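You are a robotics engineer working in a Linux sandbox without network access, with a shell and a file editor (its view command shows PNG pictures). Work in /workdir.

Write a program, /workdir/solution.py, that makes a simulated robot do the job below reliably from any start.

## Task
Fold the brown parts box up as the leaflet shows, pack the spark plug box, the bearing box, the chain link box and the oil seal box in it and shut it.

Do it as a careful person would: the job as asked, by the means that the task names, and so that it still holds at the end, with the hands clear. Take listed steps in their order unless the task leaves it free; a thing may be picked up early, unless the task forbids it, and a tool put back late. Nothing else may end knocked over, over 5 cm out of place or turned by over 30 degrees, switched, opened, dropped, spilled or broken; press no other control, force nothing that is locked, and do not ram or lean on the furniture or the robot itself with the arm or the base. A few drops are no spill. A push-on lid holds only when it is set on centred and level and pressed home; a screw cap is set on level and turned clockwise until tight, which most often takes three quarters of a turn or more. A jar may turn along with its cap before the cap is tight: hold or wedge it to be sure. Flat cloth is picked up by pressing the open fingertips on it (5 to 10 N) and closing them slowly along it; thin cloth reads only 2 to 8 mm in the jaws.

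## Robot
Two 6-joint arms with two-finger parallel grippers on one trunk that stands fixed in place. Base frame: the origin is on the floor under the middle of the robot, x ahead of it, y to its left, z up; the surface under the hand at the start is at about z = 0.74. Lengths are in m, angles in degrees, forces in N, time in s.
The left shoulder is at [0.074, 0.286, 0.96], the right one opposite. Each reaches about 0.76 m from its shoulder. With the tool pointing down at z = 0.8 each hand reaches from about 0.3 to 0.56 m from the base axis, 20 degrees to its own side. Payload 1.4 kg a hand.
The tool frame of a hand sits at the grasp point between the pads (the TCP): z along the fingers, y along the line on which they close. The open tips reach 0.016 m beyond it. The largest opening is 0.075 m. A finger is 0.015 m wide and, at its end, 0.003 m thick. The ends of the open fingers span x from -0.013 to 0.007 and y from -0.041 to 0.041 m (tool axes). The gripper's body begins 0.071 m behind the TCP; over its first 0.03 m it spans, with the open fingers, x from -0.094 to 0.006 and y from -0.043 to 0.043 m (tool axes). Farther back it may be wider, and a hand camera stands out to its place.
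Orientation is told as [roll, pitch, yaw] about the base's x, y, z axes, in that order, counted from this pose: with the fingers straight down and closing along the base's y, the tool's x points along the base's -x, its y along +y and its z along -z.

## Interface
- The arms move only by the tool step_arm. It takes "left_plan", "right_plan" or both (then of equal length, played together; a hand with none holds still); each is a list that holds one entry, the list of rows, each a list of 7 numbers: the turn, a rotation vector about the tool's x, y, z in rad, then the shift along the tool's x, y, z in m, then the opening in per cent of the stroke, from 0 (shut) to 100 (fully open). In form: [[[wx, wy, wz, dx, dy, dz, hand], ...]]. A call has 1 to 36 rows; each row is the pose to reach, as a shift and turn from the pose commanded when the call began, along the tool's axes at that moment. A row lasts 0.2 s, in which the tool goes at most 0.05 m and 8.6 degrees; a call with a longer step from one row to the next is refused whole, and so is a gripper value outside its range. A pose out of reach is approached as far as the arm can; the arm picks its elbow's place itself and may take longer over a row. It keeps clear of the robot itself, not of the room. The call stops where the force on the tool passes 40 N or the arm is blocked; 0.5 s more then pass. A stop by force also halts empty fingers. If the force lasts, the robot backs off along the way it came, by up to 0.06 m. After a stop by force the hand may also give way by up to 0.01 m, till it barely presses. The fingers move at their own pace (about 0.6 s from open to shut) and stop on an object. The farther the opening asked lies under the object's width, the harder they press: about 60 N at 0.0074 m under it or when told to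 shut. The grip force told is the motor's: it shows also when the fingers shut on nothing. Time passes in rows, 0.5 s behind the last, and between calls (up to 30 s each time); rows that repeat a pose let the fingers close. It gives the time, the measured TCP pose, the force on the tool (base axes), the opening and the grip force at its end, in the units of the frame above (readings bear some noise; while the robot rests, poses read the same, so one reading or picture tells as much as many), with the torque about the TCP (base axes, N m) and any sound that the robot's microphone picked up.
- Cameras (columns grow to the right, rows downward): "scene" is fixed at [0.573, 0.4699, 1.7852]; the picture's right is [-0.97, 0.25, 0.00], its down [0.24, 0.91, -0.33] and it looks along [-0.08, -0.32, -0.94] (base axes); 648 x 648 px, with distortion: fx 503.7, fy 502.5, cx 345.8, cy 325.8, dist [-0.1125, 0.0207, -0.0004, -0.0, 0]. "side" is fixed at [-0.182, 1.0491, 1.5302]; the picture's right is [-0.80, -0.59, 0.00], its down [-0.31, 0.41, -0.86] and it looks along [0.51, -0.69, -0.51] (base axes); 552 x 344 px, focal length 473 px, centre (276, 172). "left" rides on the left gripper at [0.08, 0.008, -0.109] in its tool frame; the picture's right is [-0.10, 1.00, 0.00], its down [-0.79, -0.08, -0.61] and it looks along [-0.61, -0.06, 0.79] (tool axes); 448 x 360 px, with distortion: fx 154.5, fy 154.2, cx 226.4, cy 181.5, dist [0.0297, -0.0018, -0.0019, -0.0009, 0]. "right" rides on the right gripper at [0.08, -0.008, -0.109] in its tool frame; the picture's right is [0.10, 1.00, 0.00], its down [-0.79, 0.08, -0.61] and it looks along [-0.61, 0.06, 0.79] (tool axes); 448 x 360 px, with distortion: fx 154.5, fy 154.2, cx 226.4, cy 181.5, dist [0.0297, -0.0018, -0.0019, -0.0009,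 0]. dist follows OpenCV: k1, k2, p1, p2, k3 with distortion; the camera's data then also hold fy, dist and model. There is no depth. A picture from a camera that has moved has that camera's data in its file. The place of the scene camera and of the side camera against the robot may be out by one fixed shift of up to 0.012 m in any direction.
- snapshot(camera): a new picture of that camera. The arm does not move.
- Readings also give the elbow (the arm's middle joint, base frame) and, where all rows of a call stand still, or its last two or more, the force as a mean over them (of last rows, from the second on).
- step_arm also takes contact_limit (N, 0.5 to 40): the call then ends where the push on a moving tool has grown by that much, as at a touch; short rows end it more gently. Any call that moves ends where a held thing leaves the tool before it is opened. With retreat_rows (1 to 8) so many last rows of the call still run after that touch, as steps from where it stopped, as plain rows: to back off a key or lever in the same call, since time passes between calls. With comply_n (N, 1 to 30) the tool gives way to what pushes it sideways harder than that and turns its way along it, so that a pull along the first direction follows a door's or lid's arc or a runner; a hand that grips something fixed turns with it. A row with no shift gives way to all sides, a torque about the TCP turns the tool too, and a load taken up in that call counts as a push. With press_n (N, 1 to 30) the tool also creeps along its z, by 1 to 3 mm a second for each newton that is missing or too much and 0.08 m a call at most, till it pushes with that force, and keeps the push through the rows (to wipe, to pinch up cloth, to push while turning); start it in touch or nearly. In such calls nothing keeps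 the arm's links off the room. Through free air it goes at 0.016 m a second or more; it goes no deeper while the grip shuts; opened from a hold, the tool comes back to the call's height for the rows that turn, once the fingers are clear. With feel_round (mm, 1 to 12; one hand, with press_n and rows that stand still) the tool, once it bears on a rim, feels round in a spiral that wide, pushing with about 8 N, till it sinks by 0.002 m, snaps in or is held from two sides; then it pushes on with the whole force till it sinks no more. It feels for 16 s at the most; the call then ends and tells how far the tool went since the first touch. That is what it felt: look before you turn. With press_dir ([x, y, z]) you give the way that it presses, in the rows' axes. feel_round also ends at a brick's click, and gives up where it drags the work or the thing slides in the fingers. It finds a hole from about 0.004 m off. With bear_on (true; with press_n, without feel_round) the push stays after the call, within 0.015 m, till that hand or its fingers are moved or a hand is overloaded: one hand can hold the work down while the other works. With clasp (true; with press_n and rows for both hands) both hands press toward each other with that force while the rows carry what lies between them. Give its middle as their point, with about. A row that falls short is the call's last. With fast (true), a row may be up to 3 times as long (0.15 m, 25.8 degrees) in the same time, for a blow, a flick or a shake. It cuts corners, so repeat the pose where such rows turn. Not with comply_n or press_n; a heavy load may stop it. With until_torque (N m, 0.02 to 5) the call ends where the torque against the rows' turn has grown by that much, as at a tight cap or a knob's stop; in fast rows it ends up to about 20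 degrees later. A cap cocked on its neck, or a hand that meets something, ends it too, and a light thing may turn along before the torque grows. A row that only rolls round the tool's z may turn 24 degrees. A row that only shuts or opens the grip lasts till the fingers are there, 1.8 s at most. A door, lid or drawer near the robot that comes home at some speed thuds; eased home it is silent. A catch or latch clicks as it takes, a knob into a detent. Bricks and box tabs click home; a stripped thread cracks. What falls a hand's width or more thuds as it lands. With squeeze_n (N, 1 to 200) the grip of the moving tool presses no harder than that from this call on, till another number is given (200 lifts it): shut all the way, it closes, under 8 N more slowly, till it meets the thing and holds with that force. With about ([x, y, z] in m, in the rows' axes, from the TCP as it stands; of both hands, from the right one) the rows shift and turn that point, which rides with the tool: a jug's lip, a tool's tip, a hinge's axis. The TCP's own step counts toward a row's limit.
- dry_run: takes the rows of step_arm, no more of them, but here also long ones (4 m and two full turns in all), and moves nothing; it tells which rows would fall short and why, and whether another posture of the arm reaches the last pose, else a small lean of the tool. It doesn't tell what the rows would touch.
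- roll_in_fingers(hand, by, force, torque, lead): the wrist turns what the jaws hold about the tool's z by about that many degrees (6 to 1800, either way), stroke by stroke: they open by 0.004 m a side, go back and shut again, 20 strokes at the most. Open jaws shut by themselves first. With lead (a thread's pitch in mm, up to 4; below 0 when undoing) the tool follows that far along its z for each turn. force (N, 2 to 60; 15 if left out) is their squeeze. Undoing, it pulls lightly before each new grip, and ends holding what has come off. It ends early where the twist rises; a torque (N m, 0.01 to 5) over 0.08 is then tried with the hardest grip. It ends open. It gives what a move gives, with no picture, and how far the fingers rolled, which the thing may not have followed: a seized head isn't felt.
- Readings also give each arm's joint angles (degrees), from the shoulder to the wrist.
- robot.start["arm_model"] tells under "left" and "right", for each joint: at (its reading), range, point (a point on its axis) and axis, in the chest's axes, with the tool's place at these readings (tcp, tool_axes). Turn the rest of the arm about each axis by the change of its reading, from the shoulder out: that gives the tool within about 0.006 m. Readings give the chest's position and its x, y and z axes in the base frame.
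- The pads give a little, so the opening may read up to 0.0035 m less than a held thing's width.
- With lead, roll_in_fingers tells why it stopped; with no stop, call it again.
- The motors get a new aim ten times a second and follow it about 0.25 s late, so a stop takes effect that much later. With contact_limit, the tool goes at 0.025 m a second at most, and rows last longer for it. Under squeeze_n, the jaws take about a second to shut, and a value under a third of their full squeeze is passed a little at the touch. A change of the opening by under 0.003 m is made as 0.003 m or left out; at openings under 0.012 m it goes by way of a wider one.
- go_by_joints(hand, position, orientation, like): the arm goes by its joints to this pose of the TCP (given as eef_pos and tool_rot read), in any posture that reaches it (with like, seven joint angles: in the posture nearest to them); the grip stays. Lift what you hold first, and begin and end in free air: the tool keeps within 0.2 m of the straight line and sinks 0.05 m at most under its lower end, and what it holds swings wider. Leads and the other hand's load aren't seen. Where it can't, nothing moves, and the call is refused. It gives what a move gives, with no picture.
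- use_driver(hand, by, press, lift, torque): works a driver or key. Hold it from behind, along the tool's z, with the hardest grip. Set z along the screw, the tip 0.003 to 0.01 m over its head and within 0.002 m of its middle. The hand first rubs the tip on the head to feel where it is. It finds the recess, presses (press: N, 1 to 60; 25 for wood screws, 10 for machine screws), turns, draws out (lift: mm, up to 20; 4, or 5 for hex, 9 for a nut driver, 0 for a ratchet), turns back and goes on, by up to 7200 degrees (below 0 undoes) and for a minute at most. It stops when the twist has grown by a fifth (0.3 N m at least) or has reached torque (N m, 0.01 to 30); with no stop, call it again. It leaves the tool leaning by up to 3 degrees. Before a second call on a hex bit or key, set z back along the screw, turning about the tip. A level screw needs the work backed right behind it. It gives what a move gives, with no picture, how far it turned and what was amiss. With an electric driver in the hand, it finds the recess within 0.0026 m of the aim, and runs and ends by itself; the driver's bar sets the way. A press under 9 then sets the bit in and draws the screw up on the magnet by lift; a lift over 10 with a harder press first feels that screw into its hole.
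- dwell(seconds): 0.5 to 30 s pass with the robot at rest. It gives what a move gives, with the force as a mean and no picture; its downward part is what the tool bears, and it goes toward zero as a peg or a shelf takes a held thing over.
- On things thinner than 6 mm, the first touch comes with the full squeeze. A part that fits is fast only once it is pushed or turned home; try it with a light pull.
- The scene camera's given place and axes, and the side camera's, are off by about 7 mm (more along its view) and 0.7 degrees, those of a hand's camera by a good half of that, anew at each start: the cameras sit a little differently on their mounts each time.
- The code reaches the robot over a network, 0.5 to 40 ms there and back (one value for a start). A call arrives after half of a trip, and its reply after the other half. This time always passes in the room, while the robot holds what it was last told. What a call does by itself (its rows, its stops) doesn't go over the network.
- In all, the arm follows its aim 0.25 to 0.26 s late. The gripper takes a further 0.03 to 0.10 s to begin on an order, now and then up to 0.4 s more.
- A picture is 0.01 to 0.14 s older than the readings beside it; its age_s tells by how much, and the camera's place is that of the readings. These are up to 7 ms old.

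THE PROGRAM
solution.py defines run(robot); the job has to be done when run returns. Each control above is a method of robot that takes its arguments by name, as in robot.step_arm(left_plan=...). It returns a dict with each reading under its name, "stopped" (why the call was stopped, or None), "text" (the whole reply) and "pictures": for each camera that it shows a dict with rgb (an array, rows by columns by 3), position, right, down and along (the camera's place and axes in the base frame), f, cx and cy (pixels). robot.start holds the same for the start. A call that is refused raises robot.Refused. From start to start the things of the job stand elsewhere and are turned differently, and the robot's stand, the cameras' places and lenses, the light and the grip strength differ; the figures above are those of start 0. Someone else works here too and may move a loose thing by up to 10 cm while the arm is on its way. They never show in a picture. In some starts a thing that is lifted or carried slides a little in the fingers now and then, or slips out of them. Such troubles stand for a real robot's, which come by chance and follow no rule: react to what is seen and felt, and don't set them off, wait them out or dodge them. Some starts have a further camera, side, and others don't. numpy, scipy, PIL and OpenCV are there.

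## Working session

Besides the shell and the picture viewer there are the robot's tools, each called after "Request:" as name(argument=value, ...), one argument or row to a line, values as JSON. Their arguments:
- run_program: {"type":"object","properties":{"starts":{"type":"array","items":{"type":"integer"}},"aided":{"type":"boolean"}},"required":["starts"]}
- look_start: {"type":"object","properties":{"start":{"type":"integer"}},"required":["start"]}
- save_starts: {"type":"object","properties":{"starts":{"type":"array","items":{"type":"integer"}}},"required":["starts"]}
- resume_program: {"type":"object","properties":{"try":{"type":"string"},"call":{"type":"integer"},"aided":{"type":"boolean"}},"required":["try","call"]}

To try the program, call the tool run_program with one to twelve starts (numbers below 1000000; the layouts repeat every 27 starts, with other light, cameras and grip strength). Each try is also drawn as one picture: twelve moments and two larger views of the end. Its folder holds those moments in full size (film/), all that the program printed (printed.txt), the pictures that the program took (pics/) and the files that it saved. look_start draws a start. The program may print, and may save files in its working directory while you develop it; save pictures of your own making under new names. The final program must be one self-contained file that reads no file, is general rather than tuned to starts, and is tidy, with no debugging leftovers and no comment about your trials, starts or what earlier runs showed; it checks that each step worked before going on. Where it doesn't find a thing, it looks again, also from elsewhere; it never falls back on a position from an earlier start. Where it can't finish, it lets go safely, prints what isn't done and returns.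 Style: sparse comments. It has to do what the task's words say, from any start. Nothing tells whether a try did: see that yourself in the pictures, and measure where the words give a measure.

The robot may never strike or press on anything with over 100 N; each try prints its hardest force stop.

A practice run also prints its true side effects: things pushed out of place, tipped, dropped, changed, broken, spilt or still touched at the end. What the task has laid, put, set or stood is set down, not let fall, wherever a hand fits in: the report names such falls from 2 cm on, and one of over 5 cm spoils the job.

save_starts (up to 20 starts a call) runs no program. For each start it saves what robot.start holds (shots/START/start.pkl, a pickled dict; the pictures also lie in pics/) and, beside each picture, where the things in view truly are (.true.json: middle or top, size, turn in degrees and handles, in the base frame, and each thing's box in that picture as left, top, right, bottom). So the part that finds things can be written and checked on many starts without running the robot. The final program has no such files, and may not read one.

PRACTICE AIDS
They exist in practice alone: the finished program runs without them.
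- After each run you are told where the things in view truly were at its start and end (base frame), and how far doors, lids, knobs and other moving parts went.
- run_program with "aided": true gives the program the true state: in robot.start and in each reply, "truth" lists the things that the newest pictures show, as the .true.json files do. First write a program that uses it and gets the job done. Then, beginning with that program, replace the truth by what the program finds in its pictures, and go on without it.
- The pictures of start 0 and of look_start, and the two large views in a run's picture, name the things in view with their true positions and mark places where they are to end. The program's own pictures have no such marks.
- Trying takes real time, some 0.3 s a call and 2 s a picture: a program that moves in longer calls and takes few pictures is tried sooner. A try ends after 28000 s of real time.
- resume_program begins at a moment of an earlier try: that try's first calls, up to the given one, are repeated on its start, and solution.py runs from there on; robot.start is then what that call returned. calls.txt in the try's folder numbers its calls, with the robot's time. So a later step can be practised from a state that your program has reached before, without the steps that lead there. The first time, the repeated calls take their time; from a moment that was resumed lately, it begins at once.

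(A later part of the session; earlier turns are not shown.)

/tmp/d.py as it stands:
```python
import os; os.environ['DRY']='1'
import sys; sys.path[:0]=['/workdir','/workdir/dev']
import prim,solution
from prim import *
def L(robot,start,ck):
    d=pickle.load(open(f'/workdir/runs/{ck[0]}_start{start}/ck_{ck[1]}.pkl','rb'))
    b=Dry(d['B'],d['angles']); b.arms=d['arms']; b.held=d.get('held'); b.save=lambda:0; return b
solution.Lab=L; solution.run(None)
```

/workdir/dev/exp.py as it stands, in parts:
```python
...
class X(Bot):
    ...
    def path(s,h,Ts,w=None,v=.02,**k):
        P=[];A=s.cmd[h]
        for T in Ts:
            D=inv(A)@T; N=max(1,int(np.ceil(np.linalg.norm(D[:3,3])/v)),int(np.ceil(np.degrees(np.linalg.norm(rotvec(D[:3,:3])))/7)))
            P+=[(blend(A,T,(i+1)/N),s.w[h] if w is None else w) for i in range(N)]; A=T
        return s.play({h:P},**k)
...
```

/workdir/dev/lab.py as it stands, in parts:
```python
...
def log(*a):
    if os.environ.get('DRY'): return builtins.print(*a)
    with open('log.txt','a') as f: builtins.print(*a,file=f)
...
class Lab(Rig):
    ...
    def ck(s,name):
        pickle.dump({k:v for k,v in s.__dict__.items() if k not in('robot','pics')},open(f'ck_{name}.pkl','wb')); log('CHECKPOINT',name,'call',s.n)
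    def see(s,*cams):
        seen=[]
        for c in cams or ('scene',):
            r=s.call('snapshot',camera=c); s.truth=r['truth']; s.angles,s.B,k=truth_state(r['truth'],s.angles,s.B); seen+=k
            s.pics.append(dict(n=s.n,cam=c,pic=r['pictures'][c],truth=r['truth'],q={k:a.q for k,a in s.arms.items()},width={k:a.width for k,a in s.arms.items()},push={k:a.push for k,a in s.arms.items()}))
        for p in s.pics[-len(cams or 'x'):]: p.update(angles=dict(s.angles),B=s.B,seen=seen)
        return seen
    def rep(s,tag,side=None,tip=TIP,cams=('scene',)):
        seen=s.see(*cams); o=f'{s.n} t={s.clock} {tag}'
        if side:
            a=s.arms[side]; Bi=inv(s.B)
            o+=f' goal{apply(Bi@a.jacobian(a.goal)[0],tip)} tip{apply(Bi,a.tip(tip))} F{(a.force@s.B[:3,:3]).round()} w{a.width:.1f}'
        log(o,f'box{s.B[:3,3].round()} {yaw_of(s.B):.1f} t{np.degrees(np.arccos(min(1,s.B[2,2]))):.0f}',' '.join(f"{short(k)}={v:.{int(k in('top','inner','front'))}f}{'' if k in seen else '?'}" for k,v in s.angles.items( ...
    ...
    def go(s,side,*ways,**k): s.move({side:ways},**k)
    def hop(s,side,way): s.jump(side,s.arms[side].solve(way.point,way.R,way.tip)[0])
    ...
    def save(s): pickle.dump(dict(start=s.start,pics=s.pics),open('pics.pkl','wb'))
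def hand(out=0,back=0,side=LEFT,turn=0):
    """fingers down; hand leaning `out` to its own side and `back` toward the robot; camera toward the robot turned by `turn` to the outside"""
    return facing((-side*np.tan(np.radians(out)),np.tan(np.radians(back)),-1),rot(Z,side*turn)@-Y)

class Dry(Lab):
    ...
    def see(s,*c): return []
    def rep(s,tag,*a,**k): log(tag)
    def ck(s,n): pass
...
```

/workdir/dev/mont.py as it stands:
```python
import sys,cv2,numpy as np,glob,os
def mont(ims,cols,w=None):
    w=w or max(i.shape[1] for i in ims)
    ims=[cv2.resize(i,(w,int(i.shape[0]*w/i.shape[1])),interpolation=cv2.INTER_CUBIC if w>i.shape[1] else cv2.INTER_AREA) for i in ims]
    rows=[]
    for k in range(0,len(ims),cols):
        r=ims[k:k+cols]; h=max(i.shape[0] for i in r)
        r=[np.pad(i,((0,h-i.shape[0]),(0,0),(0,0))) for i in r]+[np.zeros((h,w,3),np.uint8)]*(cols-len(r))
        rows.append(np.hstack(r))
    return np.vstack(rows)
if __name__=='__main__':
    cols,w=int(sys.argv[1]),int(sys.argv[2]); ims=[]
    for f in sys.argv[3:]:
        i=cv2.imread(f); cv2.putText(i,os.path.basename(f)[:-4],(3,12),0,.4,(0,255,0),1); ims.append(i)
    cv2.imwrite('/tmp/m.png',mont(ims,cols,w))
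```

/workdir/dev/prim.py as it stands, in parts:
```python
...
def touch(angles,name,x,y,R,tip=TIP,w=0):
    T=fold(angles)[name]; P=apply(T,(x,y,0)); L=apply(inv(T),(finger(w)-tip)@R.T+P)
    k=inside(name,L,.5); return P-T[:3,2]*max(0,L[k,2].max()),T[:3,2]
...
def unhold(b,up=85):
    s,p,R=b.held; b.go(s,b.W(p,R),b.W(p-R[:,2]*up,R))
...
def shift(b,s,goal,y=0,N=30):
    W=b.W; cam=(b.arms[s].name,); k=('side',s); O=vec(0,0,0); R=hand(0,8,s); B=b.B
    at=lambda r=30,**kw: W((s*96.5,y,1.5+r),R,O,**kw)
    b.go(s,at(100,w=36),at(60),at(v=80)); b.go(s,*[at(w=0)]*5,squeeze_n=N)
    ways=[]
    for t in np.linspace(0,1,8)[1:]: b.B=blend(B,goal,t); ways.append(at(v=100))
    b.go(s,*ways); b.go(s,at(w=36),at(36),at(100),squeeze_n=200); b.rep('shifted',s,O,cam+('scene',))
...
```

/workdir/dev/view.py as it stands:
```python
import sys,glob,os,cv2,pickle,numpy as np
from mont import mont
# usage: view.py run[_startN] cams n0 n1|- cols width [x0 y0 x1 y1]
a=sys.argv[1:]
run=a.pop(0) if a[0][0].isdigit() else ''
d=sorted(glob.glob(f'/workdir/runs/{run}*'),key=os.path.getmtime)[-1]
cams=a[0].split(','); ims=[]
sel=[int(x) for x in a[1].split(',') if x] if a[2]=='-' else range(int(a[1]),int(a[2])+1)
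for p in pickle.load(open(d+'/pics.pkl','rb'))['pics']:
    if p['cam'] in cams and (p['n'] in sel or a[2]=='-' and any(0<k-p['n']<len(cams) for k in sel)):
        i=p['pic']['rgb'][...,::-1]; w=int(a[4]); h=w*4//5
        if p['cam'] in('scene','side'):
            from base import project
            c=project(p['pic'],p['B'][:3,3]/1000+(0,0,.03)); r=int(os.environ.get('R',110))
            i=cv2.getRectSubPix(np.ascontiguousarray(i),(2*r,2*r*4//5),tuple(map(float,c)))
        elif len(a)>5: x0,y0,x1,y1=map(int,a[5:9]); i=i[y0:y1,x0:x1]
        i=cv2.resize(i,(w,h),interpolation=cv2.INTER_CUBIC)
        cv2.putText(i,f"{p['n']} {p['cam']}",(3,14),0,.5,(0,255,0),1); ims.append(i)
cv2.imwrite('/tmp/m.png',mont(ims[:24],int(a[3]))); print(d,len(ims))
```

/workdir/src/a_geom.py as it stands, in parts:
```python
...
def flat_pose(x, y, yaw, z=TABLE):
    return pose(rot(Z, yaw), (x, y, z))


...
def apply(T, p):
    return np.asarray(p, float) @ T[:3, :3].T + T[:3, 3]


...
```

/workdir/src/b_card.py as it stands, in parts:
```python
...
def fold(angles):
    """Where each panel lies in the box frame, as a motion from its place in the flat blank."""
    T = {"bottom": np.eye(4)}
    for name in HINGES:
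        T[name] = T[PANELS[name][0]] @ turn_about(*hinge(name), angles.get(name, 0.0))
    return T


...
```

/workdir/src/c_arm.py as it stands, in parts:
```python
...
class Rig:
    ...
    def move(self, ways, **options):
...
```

Request:
resume_program(
  try="048_start0",
  call=229,
  aided=true,
)

```text
start 0: the program ran to its end; ended at 377 s after 52 calls; force stops 0; side effects: pk box flap is still touched; picture: runs/050_start0/film.png
truly, at the start (base frame, m): brown parts box middle [0.434, 0.036, 0.741], turned -108.0 degrees; spark plug box middle [0.468, -0.346, 0.76], turned 53.0 degrees; brown parts box inside top [0.436, 0.035, 0.743], turned -108.0 degrees; bearing box middle [0.519, -0.279, 0.758], turned 53.0 degrees; chain link box middle [0.375, -0.276, 0.758], turned 53.0 degrees; oil seal box middle [0.427, -0.209, 0.757], turned 53.0 degrees; brown parts box inner wall middle [0.287, 0.083, 0.741], turned to -0.0 degrees (shut 90.0, open 0.0); brown parts box wall top middle [0.314, 0.074, 0.741], turned to -0.0 degrees (shut 90.0, open 0.0); brown parts box front wall middle [0.341, 0.066, 0.741], turned to -0.0 degrees (shut 90.0, open 0.0); brown parts box right front ear middle [0.304, -0.051, 0.741], turned to -0.0 degrees (shut 90.0, open 0.0); brown parts box right side middle [0.397, -0.08, 0.741], turned to 0.0 degrees (shut 90.0, open 0.0); brown parts box left front ear middle [0.378, 0.182, 0.741], turned to -0.0 degrees (shut 90.0, open 0.0); order board middle [0.449, -0.276, 0.744], turned 53.0 degrees; brown parts box left side middle [0.471, 0.152, 0.741], turned to 0.0 degrees (shut 90.0, open 0.0); brown parts box back wall middle [0.527, 0.006, 0.741], turned to -0.0 degrees (shut 90.0,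 open 0.0); brown parts box right back ear middle [0.489, -0.11, 0.741], turned to 0.0 degrees (shut 90.0, open 0.0)
truly, at the end (base frame, m): brown parts box middle [0.209, 0.065, 0.742], turned -114.0 degrees; spark plug box middle [0.468, -0.346, 0.76], turned 53.0 degrees; brown parts box inside top [0.211, 0.065, 0.743], turned -114.0 degrees; bearing box middle [0.519, -0.279, 0.758], turned 53.0 degrees; chain link box middle [0.375, -0.276, 0.758], turned 53.0 degrees; oil seal box middle [0.427, -0.209, 0.757], turned 53.0 degrees; brown parts box lid middle [0.335, 0.009, 0.813], turned to 68.4 degrees (shut 90.0, open 0.0); brown parts box wall top middle [0.147, 0.093, 0.794], turned to 83.0 degrees (shut 90.0, open 0.0); brown parts box lid flap middle [0.338, 0.008, 0.895], turned to 50.3 degrees (shut 90.0, open 0.0); brown parts box inner wall middle [0.15, 0.092, 0.769], turned to 96.1 degrees (shut 90.0, open 0.0); brown parts box front wall middle [0.144, 0.095, 0.768], turned to 89.5 degrees (shut 90.0, open 0.0); brown parts box left side middle [0.249, 0.153, 0.768], turned to 90.4 degrees (shut 90.0, open 0.0); brown parts box right lid wing middle [0.281, -0.067, 0.821], turned to 91.8 degrees (shut 90.0, open 0.0); brown parts box left back ear middle [0.3, 0.099, 0.767], turned to 89.5 degrees (shut 90.0, open 0.0); brown parts box left lid wing middle [0.356, 0.1, 0.821], turned to 91.9 degrees (shut 90.0, open 0.0); brown parts box back wall middle [0.298, 0.026, 0.745], turned to 8.2 degrees (shut 90.0, open 0.0)
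truly, parts that move: brown parts box inner wall turns from 90 (shut) to 0 (open) degrees: -0 at the start, -0 to 99.1 on the way, 96.1 at the end; brown parts box wall top turns from 90 (shut) to 0 (open) degrees: -0 at the start, -0 to 83.1 on the way, 83 at the end; brown parts box front wall turns from 90 (shut) to 0 (open) degrees: -0 at the start, -0 to 90.5 on the way, 89.5 at the end; brown parts box right front ear turns from 90 (shut) to 0 (open) degrees: -0 at the start, -0 to 89.6 on the way, 89.6 at the end; brown parts box right side turns from 90 (shut) to 0 (open) degrees: 0 at the start, 0 to 90.4 on the way, 90.4 at the end; brown parts box left front ear turns from 90 (shut) to 0 (open) degrees: -0 at the start, -0 to 90 on the way, 89.6 at the end; brown parts box left side turns from 90 (shut) to 0 (open) degrees: 0 at the start, 0 to 90.4 on the way, 90.4 at the end; brown parts box back wall turns from 90 (shut) to 0 (open) degrees: -0 at the start, -0 to 35.6 on the way, 8.2 at the end
```

```bash
cd /workdir; dev/l2 | sed -E 's/ (Rs|Ls)=[-0-9.?]+//g'; cd dev; R=110 python view.py scene 230 390 5 300
```

```text
== 050_start0
236 held goal[-35 -35 3] tip[-41.7 -40.6 0.4] F[-5 -4 29] w0.0 box[386 25 740] -89.1 t0 back=35 Rbe=89 Lbe=89 Rw=92? lid=45? Lw=92 flap=4?
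239 near goal[132 138.9 185.9] tip[132.1 139.2 184.8] F[2 1 3] w55.2 box[386 25 740] -89.1 t0 back=35 Rbe=89? Lbe=89 Rw=92 lid=45? Lw=92? flap=4
242 grip goal[ 71.8 140.3 185.6] tip[ 70.8 141.4 184 ] F[ 2 -7 0] w2.4 box[386 25 740] -89.2 t0 back=36 Rbe=89? Lbe=89 Rw=92 lid=44 Lw=92? flap=4
245 chain[35 45 60] goal[ 72 117.4 177.2] tip[ 70.8 115.9 173.1] F[-0 -1 3] w2.4 box[386 25 740] -89.2 t0 back=29 Rbe=89? Lbe=89 Rw=92 lid=56 Lw=92? flap=52
248 chain[ 30 35 140] goal[ 92.2 100.6 134.4] tip[ 78.4 78.1 123.5] F[ -7 -11 7] w3.2 box[419 24 742] -78.0 t0 Rbe=93 Lbe=92 Rw=91 lid=101 Lw=92? flap=92
 lean off right [5, 5, 5, 5, 5, 5, 5]
251 chain[40 50 80] goal[ 75.3 88.9 168.3] tip[ 71.9 82.9 167.3] F[-1 5 0] w2.4 box[420 26 742] -76.3 t2 back=33 Rbe=93? Lbe=89 Rw=92 lid=63 Lw=92? flap=71
 lean off right [6, 6, 13]
254 off goal[134 84.9 171.9] tip[132.3 82.8 171.2] F[ 1 3 -4] w44.8 box[419 27 742] -75.9 t2 back=20 Rbe=93? Lbe=89 Rw=92 lid=49? Lw=92? flap=50
CHECKPOINT flap call 254
 lean off right [22, 18]
264 behind goal[ 29.5 200.6 107 ] tip[ 29.6 206.9 111.7] F[ 2 -5 2] w0.0 box[413 31 745] -73.5 t3 back=3 Rbe=89? Lbe=89? Rw=92 lid=67 Lw=92 flap=70
 lean off right [19, 13, 7, 0, 0, 0, 0]
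268 back up goal[ 21.8 11.8 130.3] tip[ 18.9 53.6 144.4] F[ 3 10 9] w0.0 box[405 31 740] -76.5 t0 back=47? Rbe=94 Lbe=89? Rw=92 lid=71 Lw=92 flap=50
272 e28 goal[ 21.8 -14.9 107.4] tip[ 18.1 50.6 140.8] F[ 8 9 20] w0.0 box[401 32 740] -76.7 t0 back=48? Rbe=104 Lbe=89? Rw=92 lid=70 Lw=92? flap=50
CHECKPOINT e28 call 272
276 flap in goal[-10.1 -54.1 79.1] tip[-12.9 -50.5 79.8] F[-4 -3 2] w0.0 box[395 36 740] -76.0 t0 back=48? Rbe=119 Lbe=89? Rw=94 lid=71 Lw=94 flap=50
 gap 24 at row 9/10
280 e12 goal[-25 125.8 62 ] tip[-29 127.4 63.2] F[-0 0 4] w0.0 box[209 65 740] -114.1 t0 back=8 Rbe=89 Lbe=90 Rw=92 lid=68 Lw=92 flap=50
 lean off left [22, 12]
 body 63 at row 7/11
 # 281 ["left hand out of reach, approached as far as the arm can: row 6 (row 6: the arm would meet the robot's body; short by 0.022 m and 4.0 degrees)"] [array([ 3., -3., -2]), array([ 0., -1., 4])]
the arm stopped: out of reach
/workdir/runs/050_start0 11
```

View /tmp/m.png

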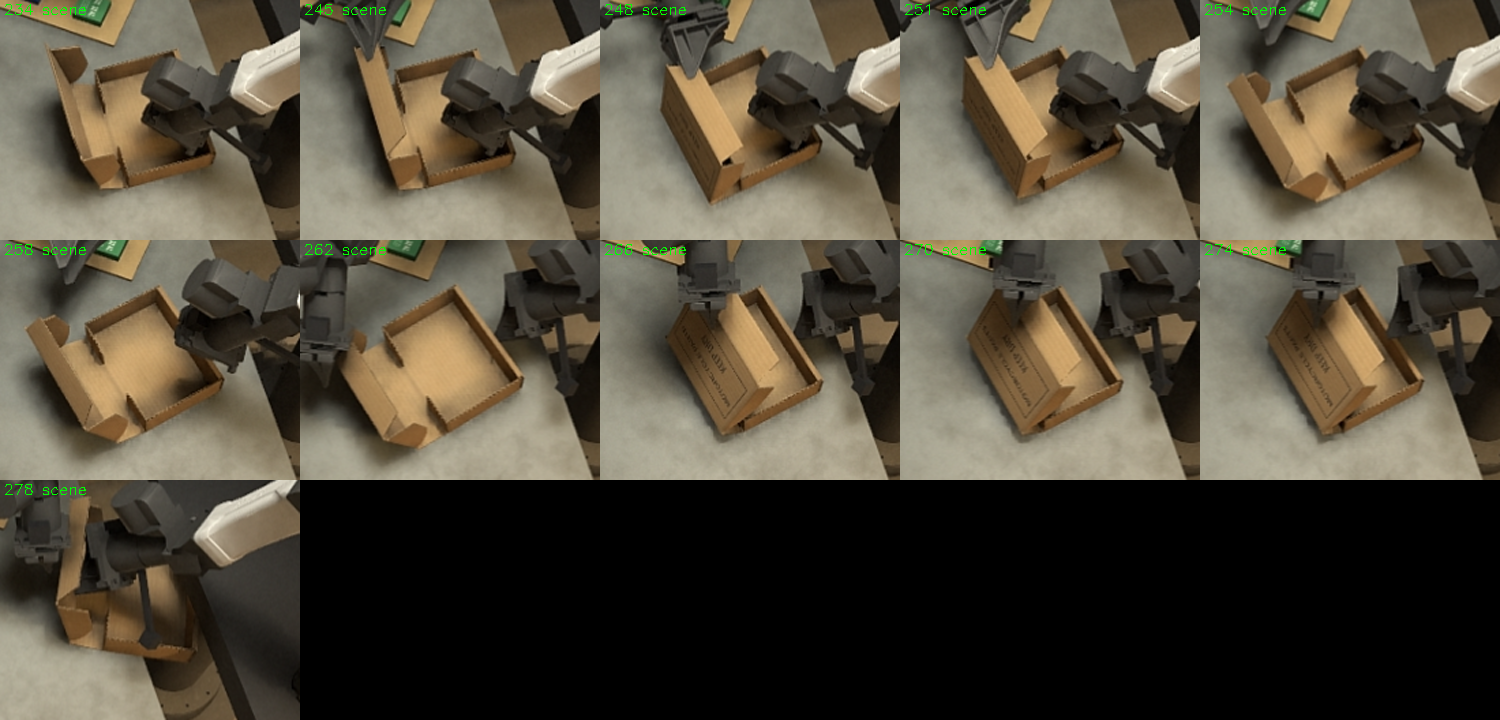

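```bash
cd /workdir; cat >> dev/prim.py <<'E'
def flat(b,s,k,over):
    W=b.W; cam=(b.arms[s].name,); b.see('scene',*cam); a0=b.angles['back']; A={}; B=b.B; I=np.interp
    Ra=hand(28,22,-s); xa,ya=(s*10,165) if k=='flap' else (s*10,190)
    if k=='flap': x,y=s*60,286; Rb=lambda a: hand(I(a,[30,90],[55,45]),I(a,[0,60],[22,12]),s)
    else: x,y=s*124,205; Rb=lambda a: hand(I(a,[30,120],[42,25]),20,s)
    def press(a,gap=0,N=0,v=80):
        T=fold({'back':a})['lid']; return W(apply(T,(xa,ya,3+gap)),Ra,w=0,push=-N*Z,v=v)
    def at(a,f=3,gap=0):
        p,n=touch({k:a},k,x,y,Rb(a)); p=p-n*gap; p[2]=max(p[2],3); return W(p,Rb(a),w=0,push=f*n,v=70)
    p=vec(x,y,5)
    b.hop(s,W((s*175,y-25,70),Rb(0))); b.hop(-s,press(a0,70))
    b.move({s:[W((s*175,y-25,70),Rb(0),w=0),W((s*150,y,20),Rb(0)),W(p,Rb(0),v=80)],-s:[press(a0,70),press(a0,30),press(a0,10)]})
    b.go(-s,*[press(a) for a in np.linspace(a0,0,5)],press(0,N=18)); b.rep('flat',-s,TIP,cam+('scene',)); b.B=B
    b.go(s,*[at(a) for a in (*range(40,over,10),over)],*([at(over,12)]*2 if over>150 else [])); b.rep('over',s,TIP,cam); b.B=B
    w=[at(a,0) for a in range(over-15,int(.55*over-25),-15)]; p=apply(inv(B),w[-1].point)
    b.move({s:w+[W(p+(s*70,0,50),Rb(60))]}); b.go(-s,*[press(a) for a in np.linspace(0,a0+5,5)],press(a0,70)); b.rep('off',s,TIP,cam+('scene',))
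E
cat > solution.py <<'E'
import sys
sys.path.insert(0,'/workdir/dev')
from prim import *
def run(robot):
    b=Lab(robot,0,('047','raised')); W=b.W
    try:
        b.angles['lid']=0
        unhold(b,100); b.go(LEFT,W((-170,0,150),hand(20,10,LEFT,45)))
        b.go(RIGHT,W((170,100,130),hand(25,10,RIGHT)),W((120,0,130),hand(10,10,RIGHT)))
        shift(b,RIGHT,flat_pose(345,20,-90)); b.ck('near')
        flat(b,RIGHT,'flap',120); b.ck('flap')
        flat(b,RIGHT,('wing',RIGHT),176); b.ck('wingR')
        flat(b,LEFT,('wing',LEFT),176); b.ck('wingL')
    except Failed as e: log(e)
    finally: b.save()
E
python /tmp/d.py
```

```text
shifted
flat
   lean off right [6, 6, 6, 5, 3, 2, 0, 1, 0]
over
   lean off right [0, 2, 4, 6, 6, 7]
off
flat
over
off
flat
over
off
```

```bash
cd /workdir && ls && cat solution.py && cat src/a_geom.py src/b_card.py
```

```text
dev
pics
runs
shots
solution.py
src
start0
import sys
sys.path.insert(0,'/workdir/dev')
from prim import *
def run(robot):
    b=Lab(robot,0,('047','raised')); W=b.W
    try:
        b.angles['lid']=0
        unhold(b,100); b.go(LEFT,W((-170,0,150),hand(20,10,LEFT,45)))
        b.go(RIGHT,W((170,100,130),hand(25,10,RIGHT)),W((120,0,130),hand(10,10,RIGHT)))
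        shift(b,RIGHT,flat_pose(345,20,-90)); b.ck('near')
        flat(b,RIGHT,'flap',120); b.ck('flap')
        flat(b,RIGHT,('wing',RIGHT),176); b.ck('wingR')
        flat(b,LEFT,('wing',LEFT),176); b.ck('wingL')
    except Failed as e: log(e)
    finally: b.save()
"""Folds the parts box, packs the four small boxes into it and shuts it.

Lengths are in mm, angles in degrees, forces in N. The box frame has its origin on the table
under the middle of the bottom panel, x toward the right side, y toward the lid and z up.
"""
import heapq
import itertools
import re

import cv2
import numpy as np
from scipy.ndimage import map_coordinates
from scipy.optimize import least_squares
from scipy.spatial.transform import Rotation

LEFT, RIGHT = -1, 1
TABLE = 740.0
DOWN = np.diag([-1.0, 1.0, -1.0])
X, Y, Z = np.eye(3)


class Failed(Exception):
    pass


def vec(*a):
    return np.array(a, float)


def norm(v):
    return np.linalg.norm(v, axis=-1)


def unit(v):
    v = np.asarray(v, float)
    return v / (norm(v)[..., None] + 1e-12)


def cross(a, b):
    return a[..., [1, 2, 0]] * b[..., [2, 0, 1]] - a[..., [2, 0, 1]] * b[..., [1, 2, 0]]


def sin(deg):
    return np.sin(np.radians(deg))


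def cos(deg):
    return np.cos(np.radians(deg))


def wrap(deg, period=360):
    return (deg + period / 2) % period - period / 2


def rot(axis, deg=1.0):
    return cv2.Rodrigues(np.asarray(axis, float) * np.radians(deg))[0]


def rotvec(R):
    return np.degrees(Rotation.from_matrix(R).as_rotvec())


def pose(R=None, p=(0, 0, 0)):
    T = np.eye(4)
    if R is not None:
        T[:3, :3] = R
    T[:3, 3] = p
    return T


def flat_pose(x, y, yaw, z=TABLE):
    return pose(rot(Z, yaw), (x, y, z))


def yaw_of(T):
    return np.degrees(np.arctan2(T[1, 0], T[0, 0]))


def inv(T):
    return pose(T[:3, :3].T, -T[:3, :3].T @ T[:3, 3])


def apply(T, p):
    return np.asarray(p, float) @ T[:3, :3].T + T[:3, 3]


def turn_about(axis, point, deg):
    R = rot(axis, deg)
    return pose(R, point - R @ point)


def nudge(x):
    return pose(rot(x[:3]), x[3:6])


def blend(A, B, t):
    R = A[:3, :3] @ rot(rotvec(A[:3, :3].T @ B[:3, :3]), t)
    return pose(R, A[:3, 3] + t * (B[:3, 3] - A[:3, 3]))


def nearest_rotation(M):
    u, _, v = np.linalg.svd(np.array(M, float))
    return u @ v


def facing(fingers, camera):
    """Tool axes with the fingers along one direction and the camera's side toward the other."""
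    z = unit(fingers)
    x = unit(camera - np.dot(camera, z) * z)
    return np.array([x, cross(z, x), z]).T
from a_geom import *  # build: drop

THICK = 3.0
MID = THICK / 2


def mirrored(half):
    return half + [(-x, y) for x, y in half[::-1]]


def blank():
    """Per panel: parent, a point of its hinge, the way it lies from there, and its flat outline."""
    panels = {
        "bottom": (None, (0, 0), (0, 0), mirrored([(96.5, -71.6), (96.5, 71.6)])),
        "front": ("bottom", (0, -71.6), (0, -1), mirrored([(96, -122.7), (96, -71.6)])),
        "top": ("front", (0, -122.7), (0, -1), mirrored([(92, -129.4), (92, -122.7)])),
        "inner": ("top", (0, -129.4), (0, -1), mirrored([(90, -180), (92, -129.4)])),
        "back": ("bottom", (0, 71.6), (0, 1), mirrored([(96, 71.6), (96, 122.7)])),
        "lid": ("back", (0, 122.7), (0, 1), mirrored([(92.5, 122.7), (92.5, 255.1)])),
        "flap": ("lid", (0, 255.1), (0, 1), mirrored([(87, 255.1), (77, 301)])),
    }
    sided = {
        "side": ("bottom", (96.5, 0), (1, 0), [(96.5, -68.2), (148, -68.2), (148, 68.2), (96.5, 68.2)]),
        "front ear": ("side", (122, -68.2), (0, -1), [(100, -129), (135, -129), (145, -112), (145, -68.2), (100, -68.2)]),
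        "back ear": ("side", (122, 68.2), (0, 1), [(100, 68.2), (146, 68.2), (146, 110), (136, 127.5), (100, 127.5)]),
        "wing": ("lid", (92.5, 190), (1, 0), [(92.5, 127), (106, 134), (121, 152), (135, 177), (135, 234), (92.5, 250)]),
    }
    for s in (LEFT, RIGHT):
        for name, (parent, at, way, outline) in sided.items():
            panels[name, s] = ((parent, s) if parent in sided else parent, (s * at[0], at[1]),
                               (s * way[0], way[1]), [(s * x, y) for x, y in outline[::s]])
    return panels


PANELS = blank()
HINGES = [name for name in PANELS if name != "bottom"]


def hinge(name):
    _, at, way, _ = PANELS[name]
    return cross(vec(*way, 0), Z), vec(*at, MID)


def fold(angles):
    """Where each panel lies in the box frame, as a motion from its place in the flat blank."""
    T = {"bottom": np.eye(4)}
    for name in HINGES:
        T[name] = T[PANELS[name][0]] @ turn_about(*hinge(name), angles.get(name, 0.0))
    return T


def on_card(angles, name, x, y, off=0.0):
    """A point of a panel, given in the flat blank, so far off its outer face."""
    return apply(fold(angles)[name], (x, y, -off))
```

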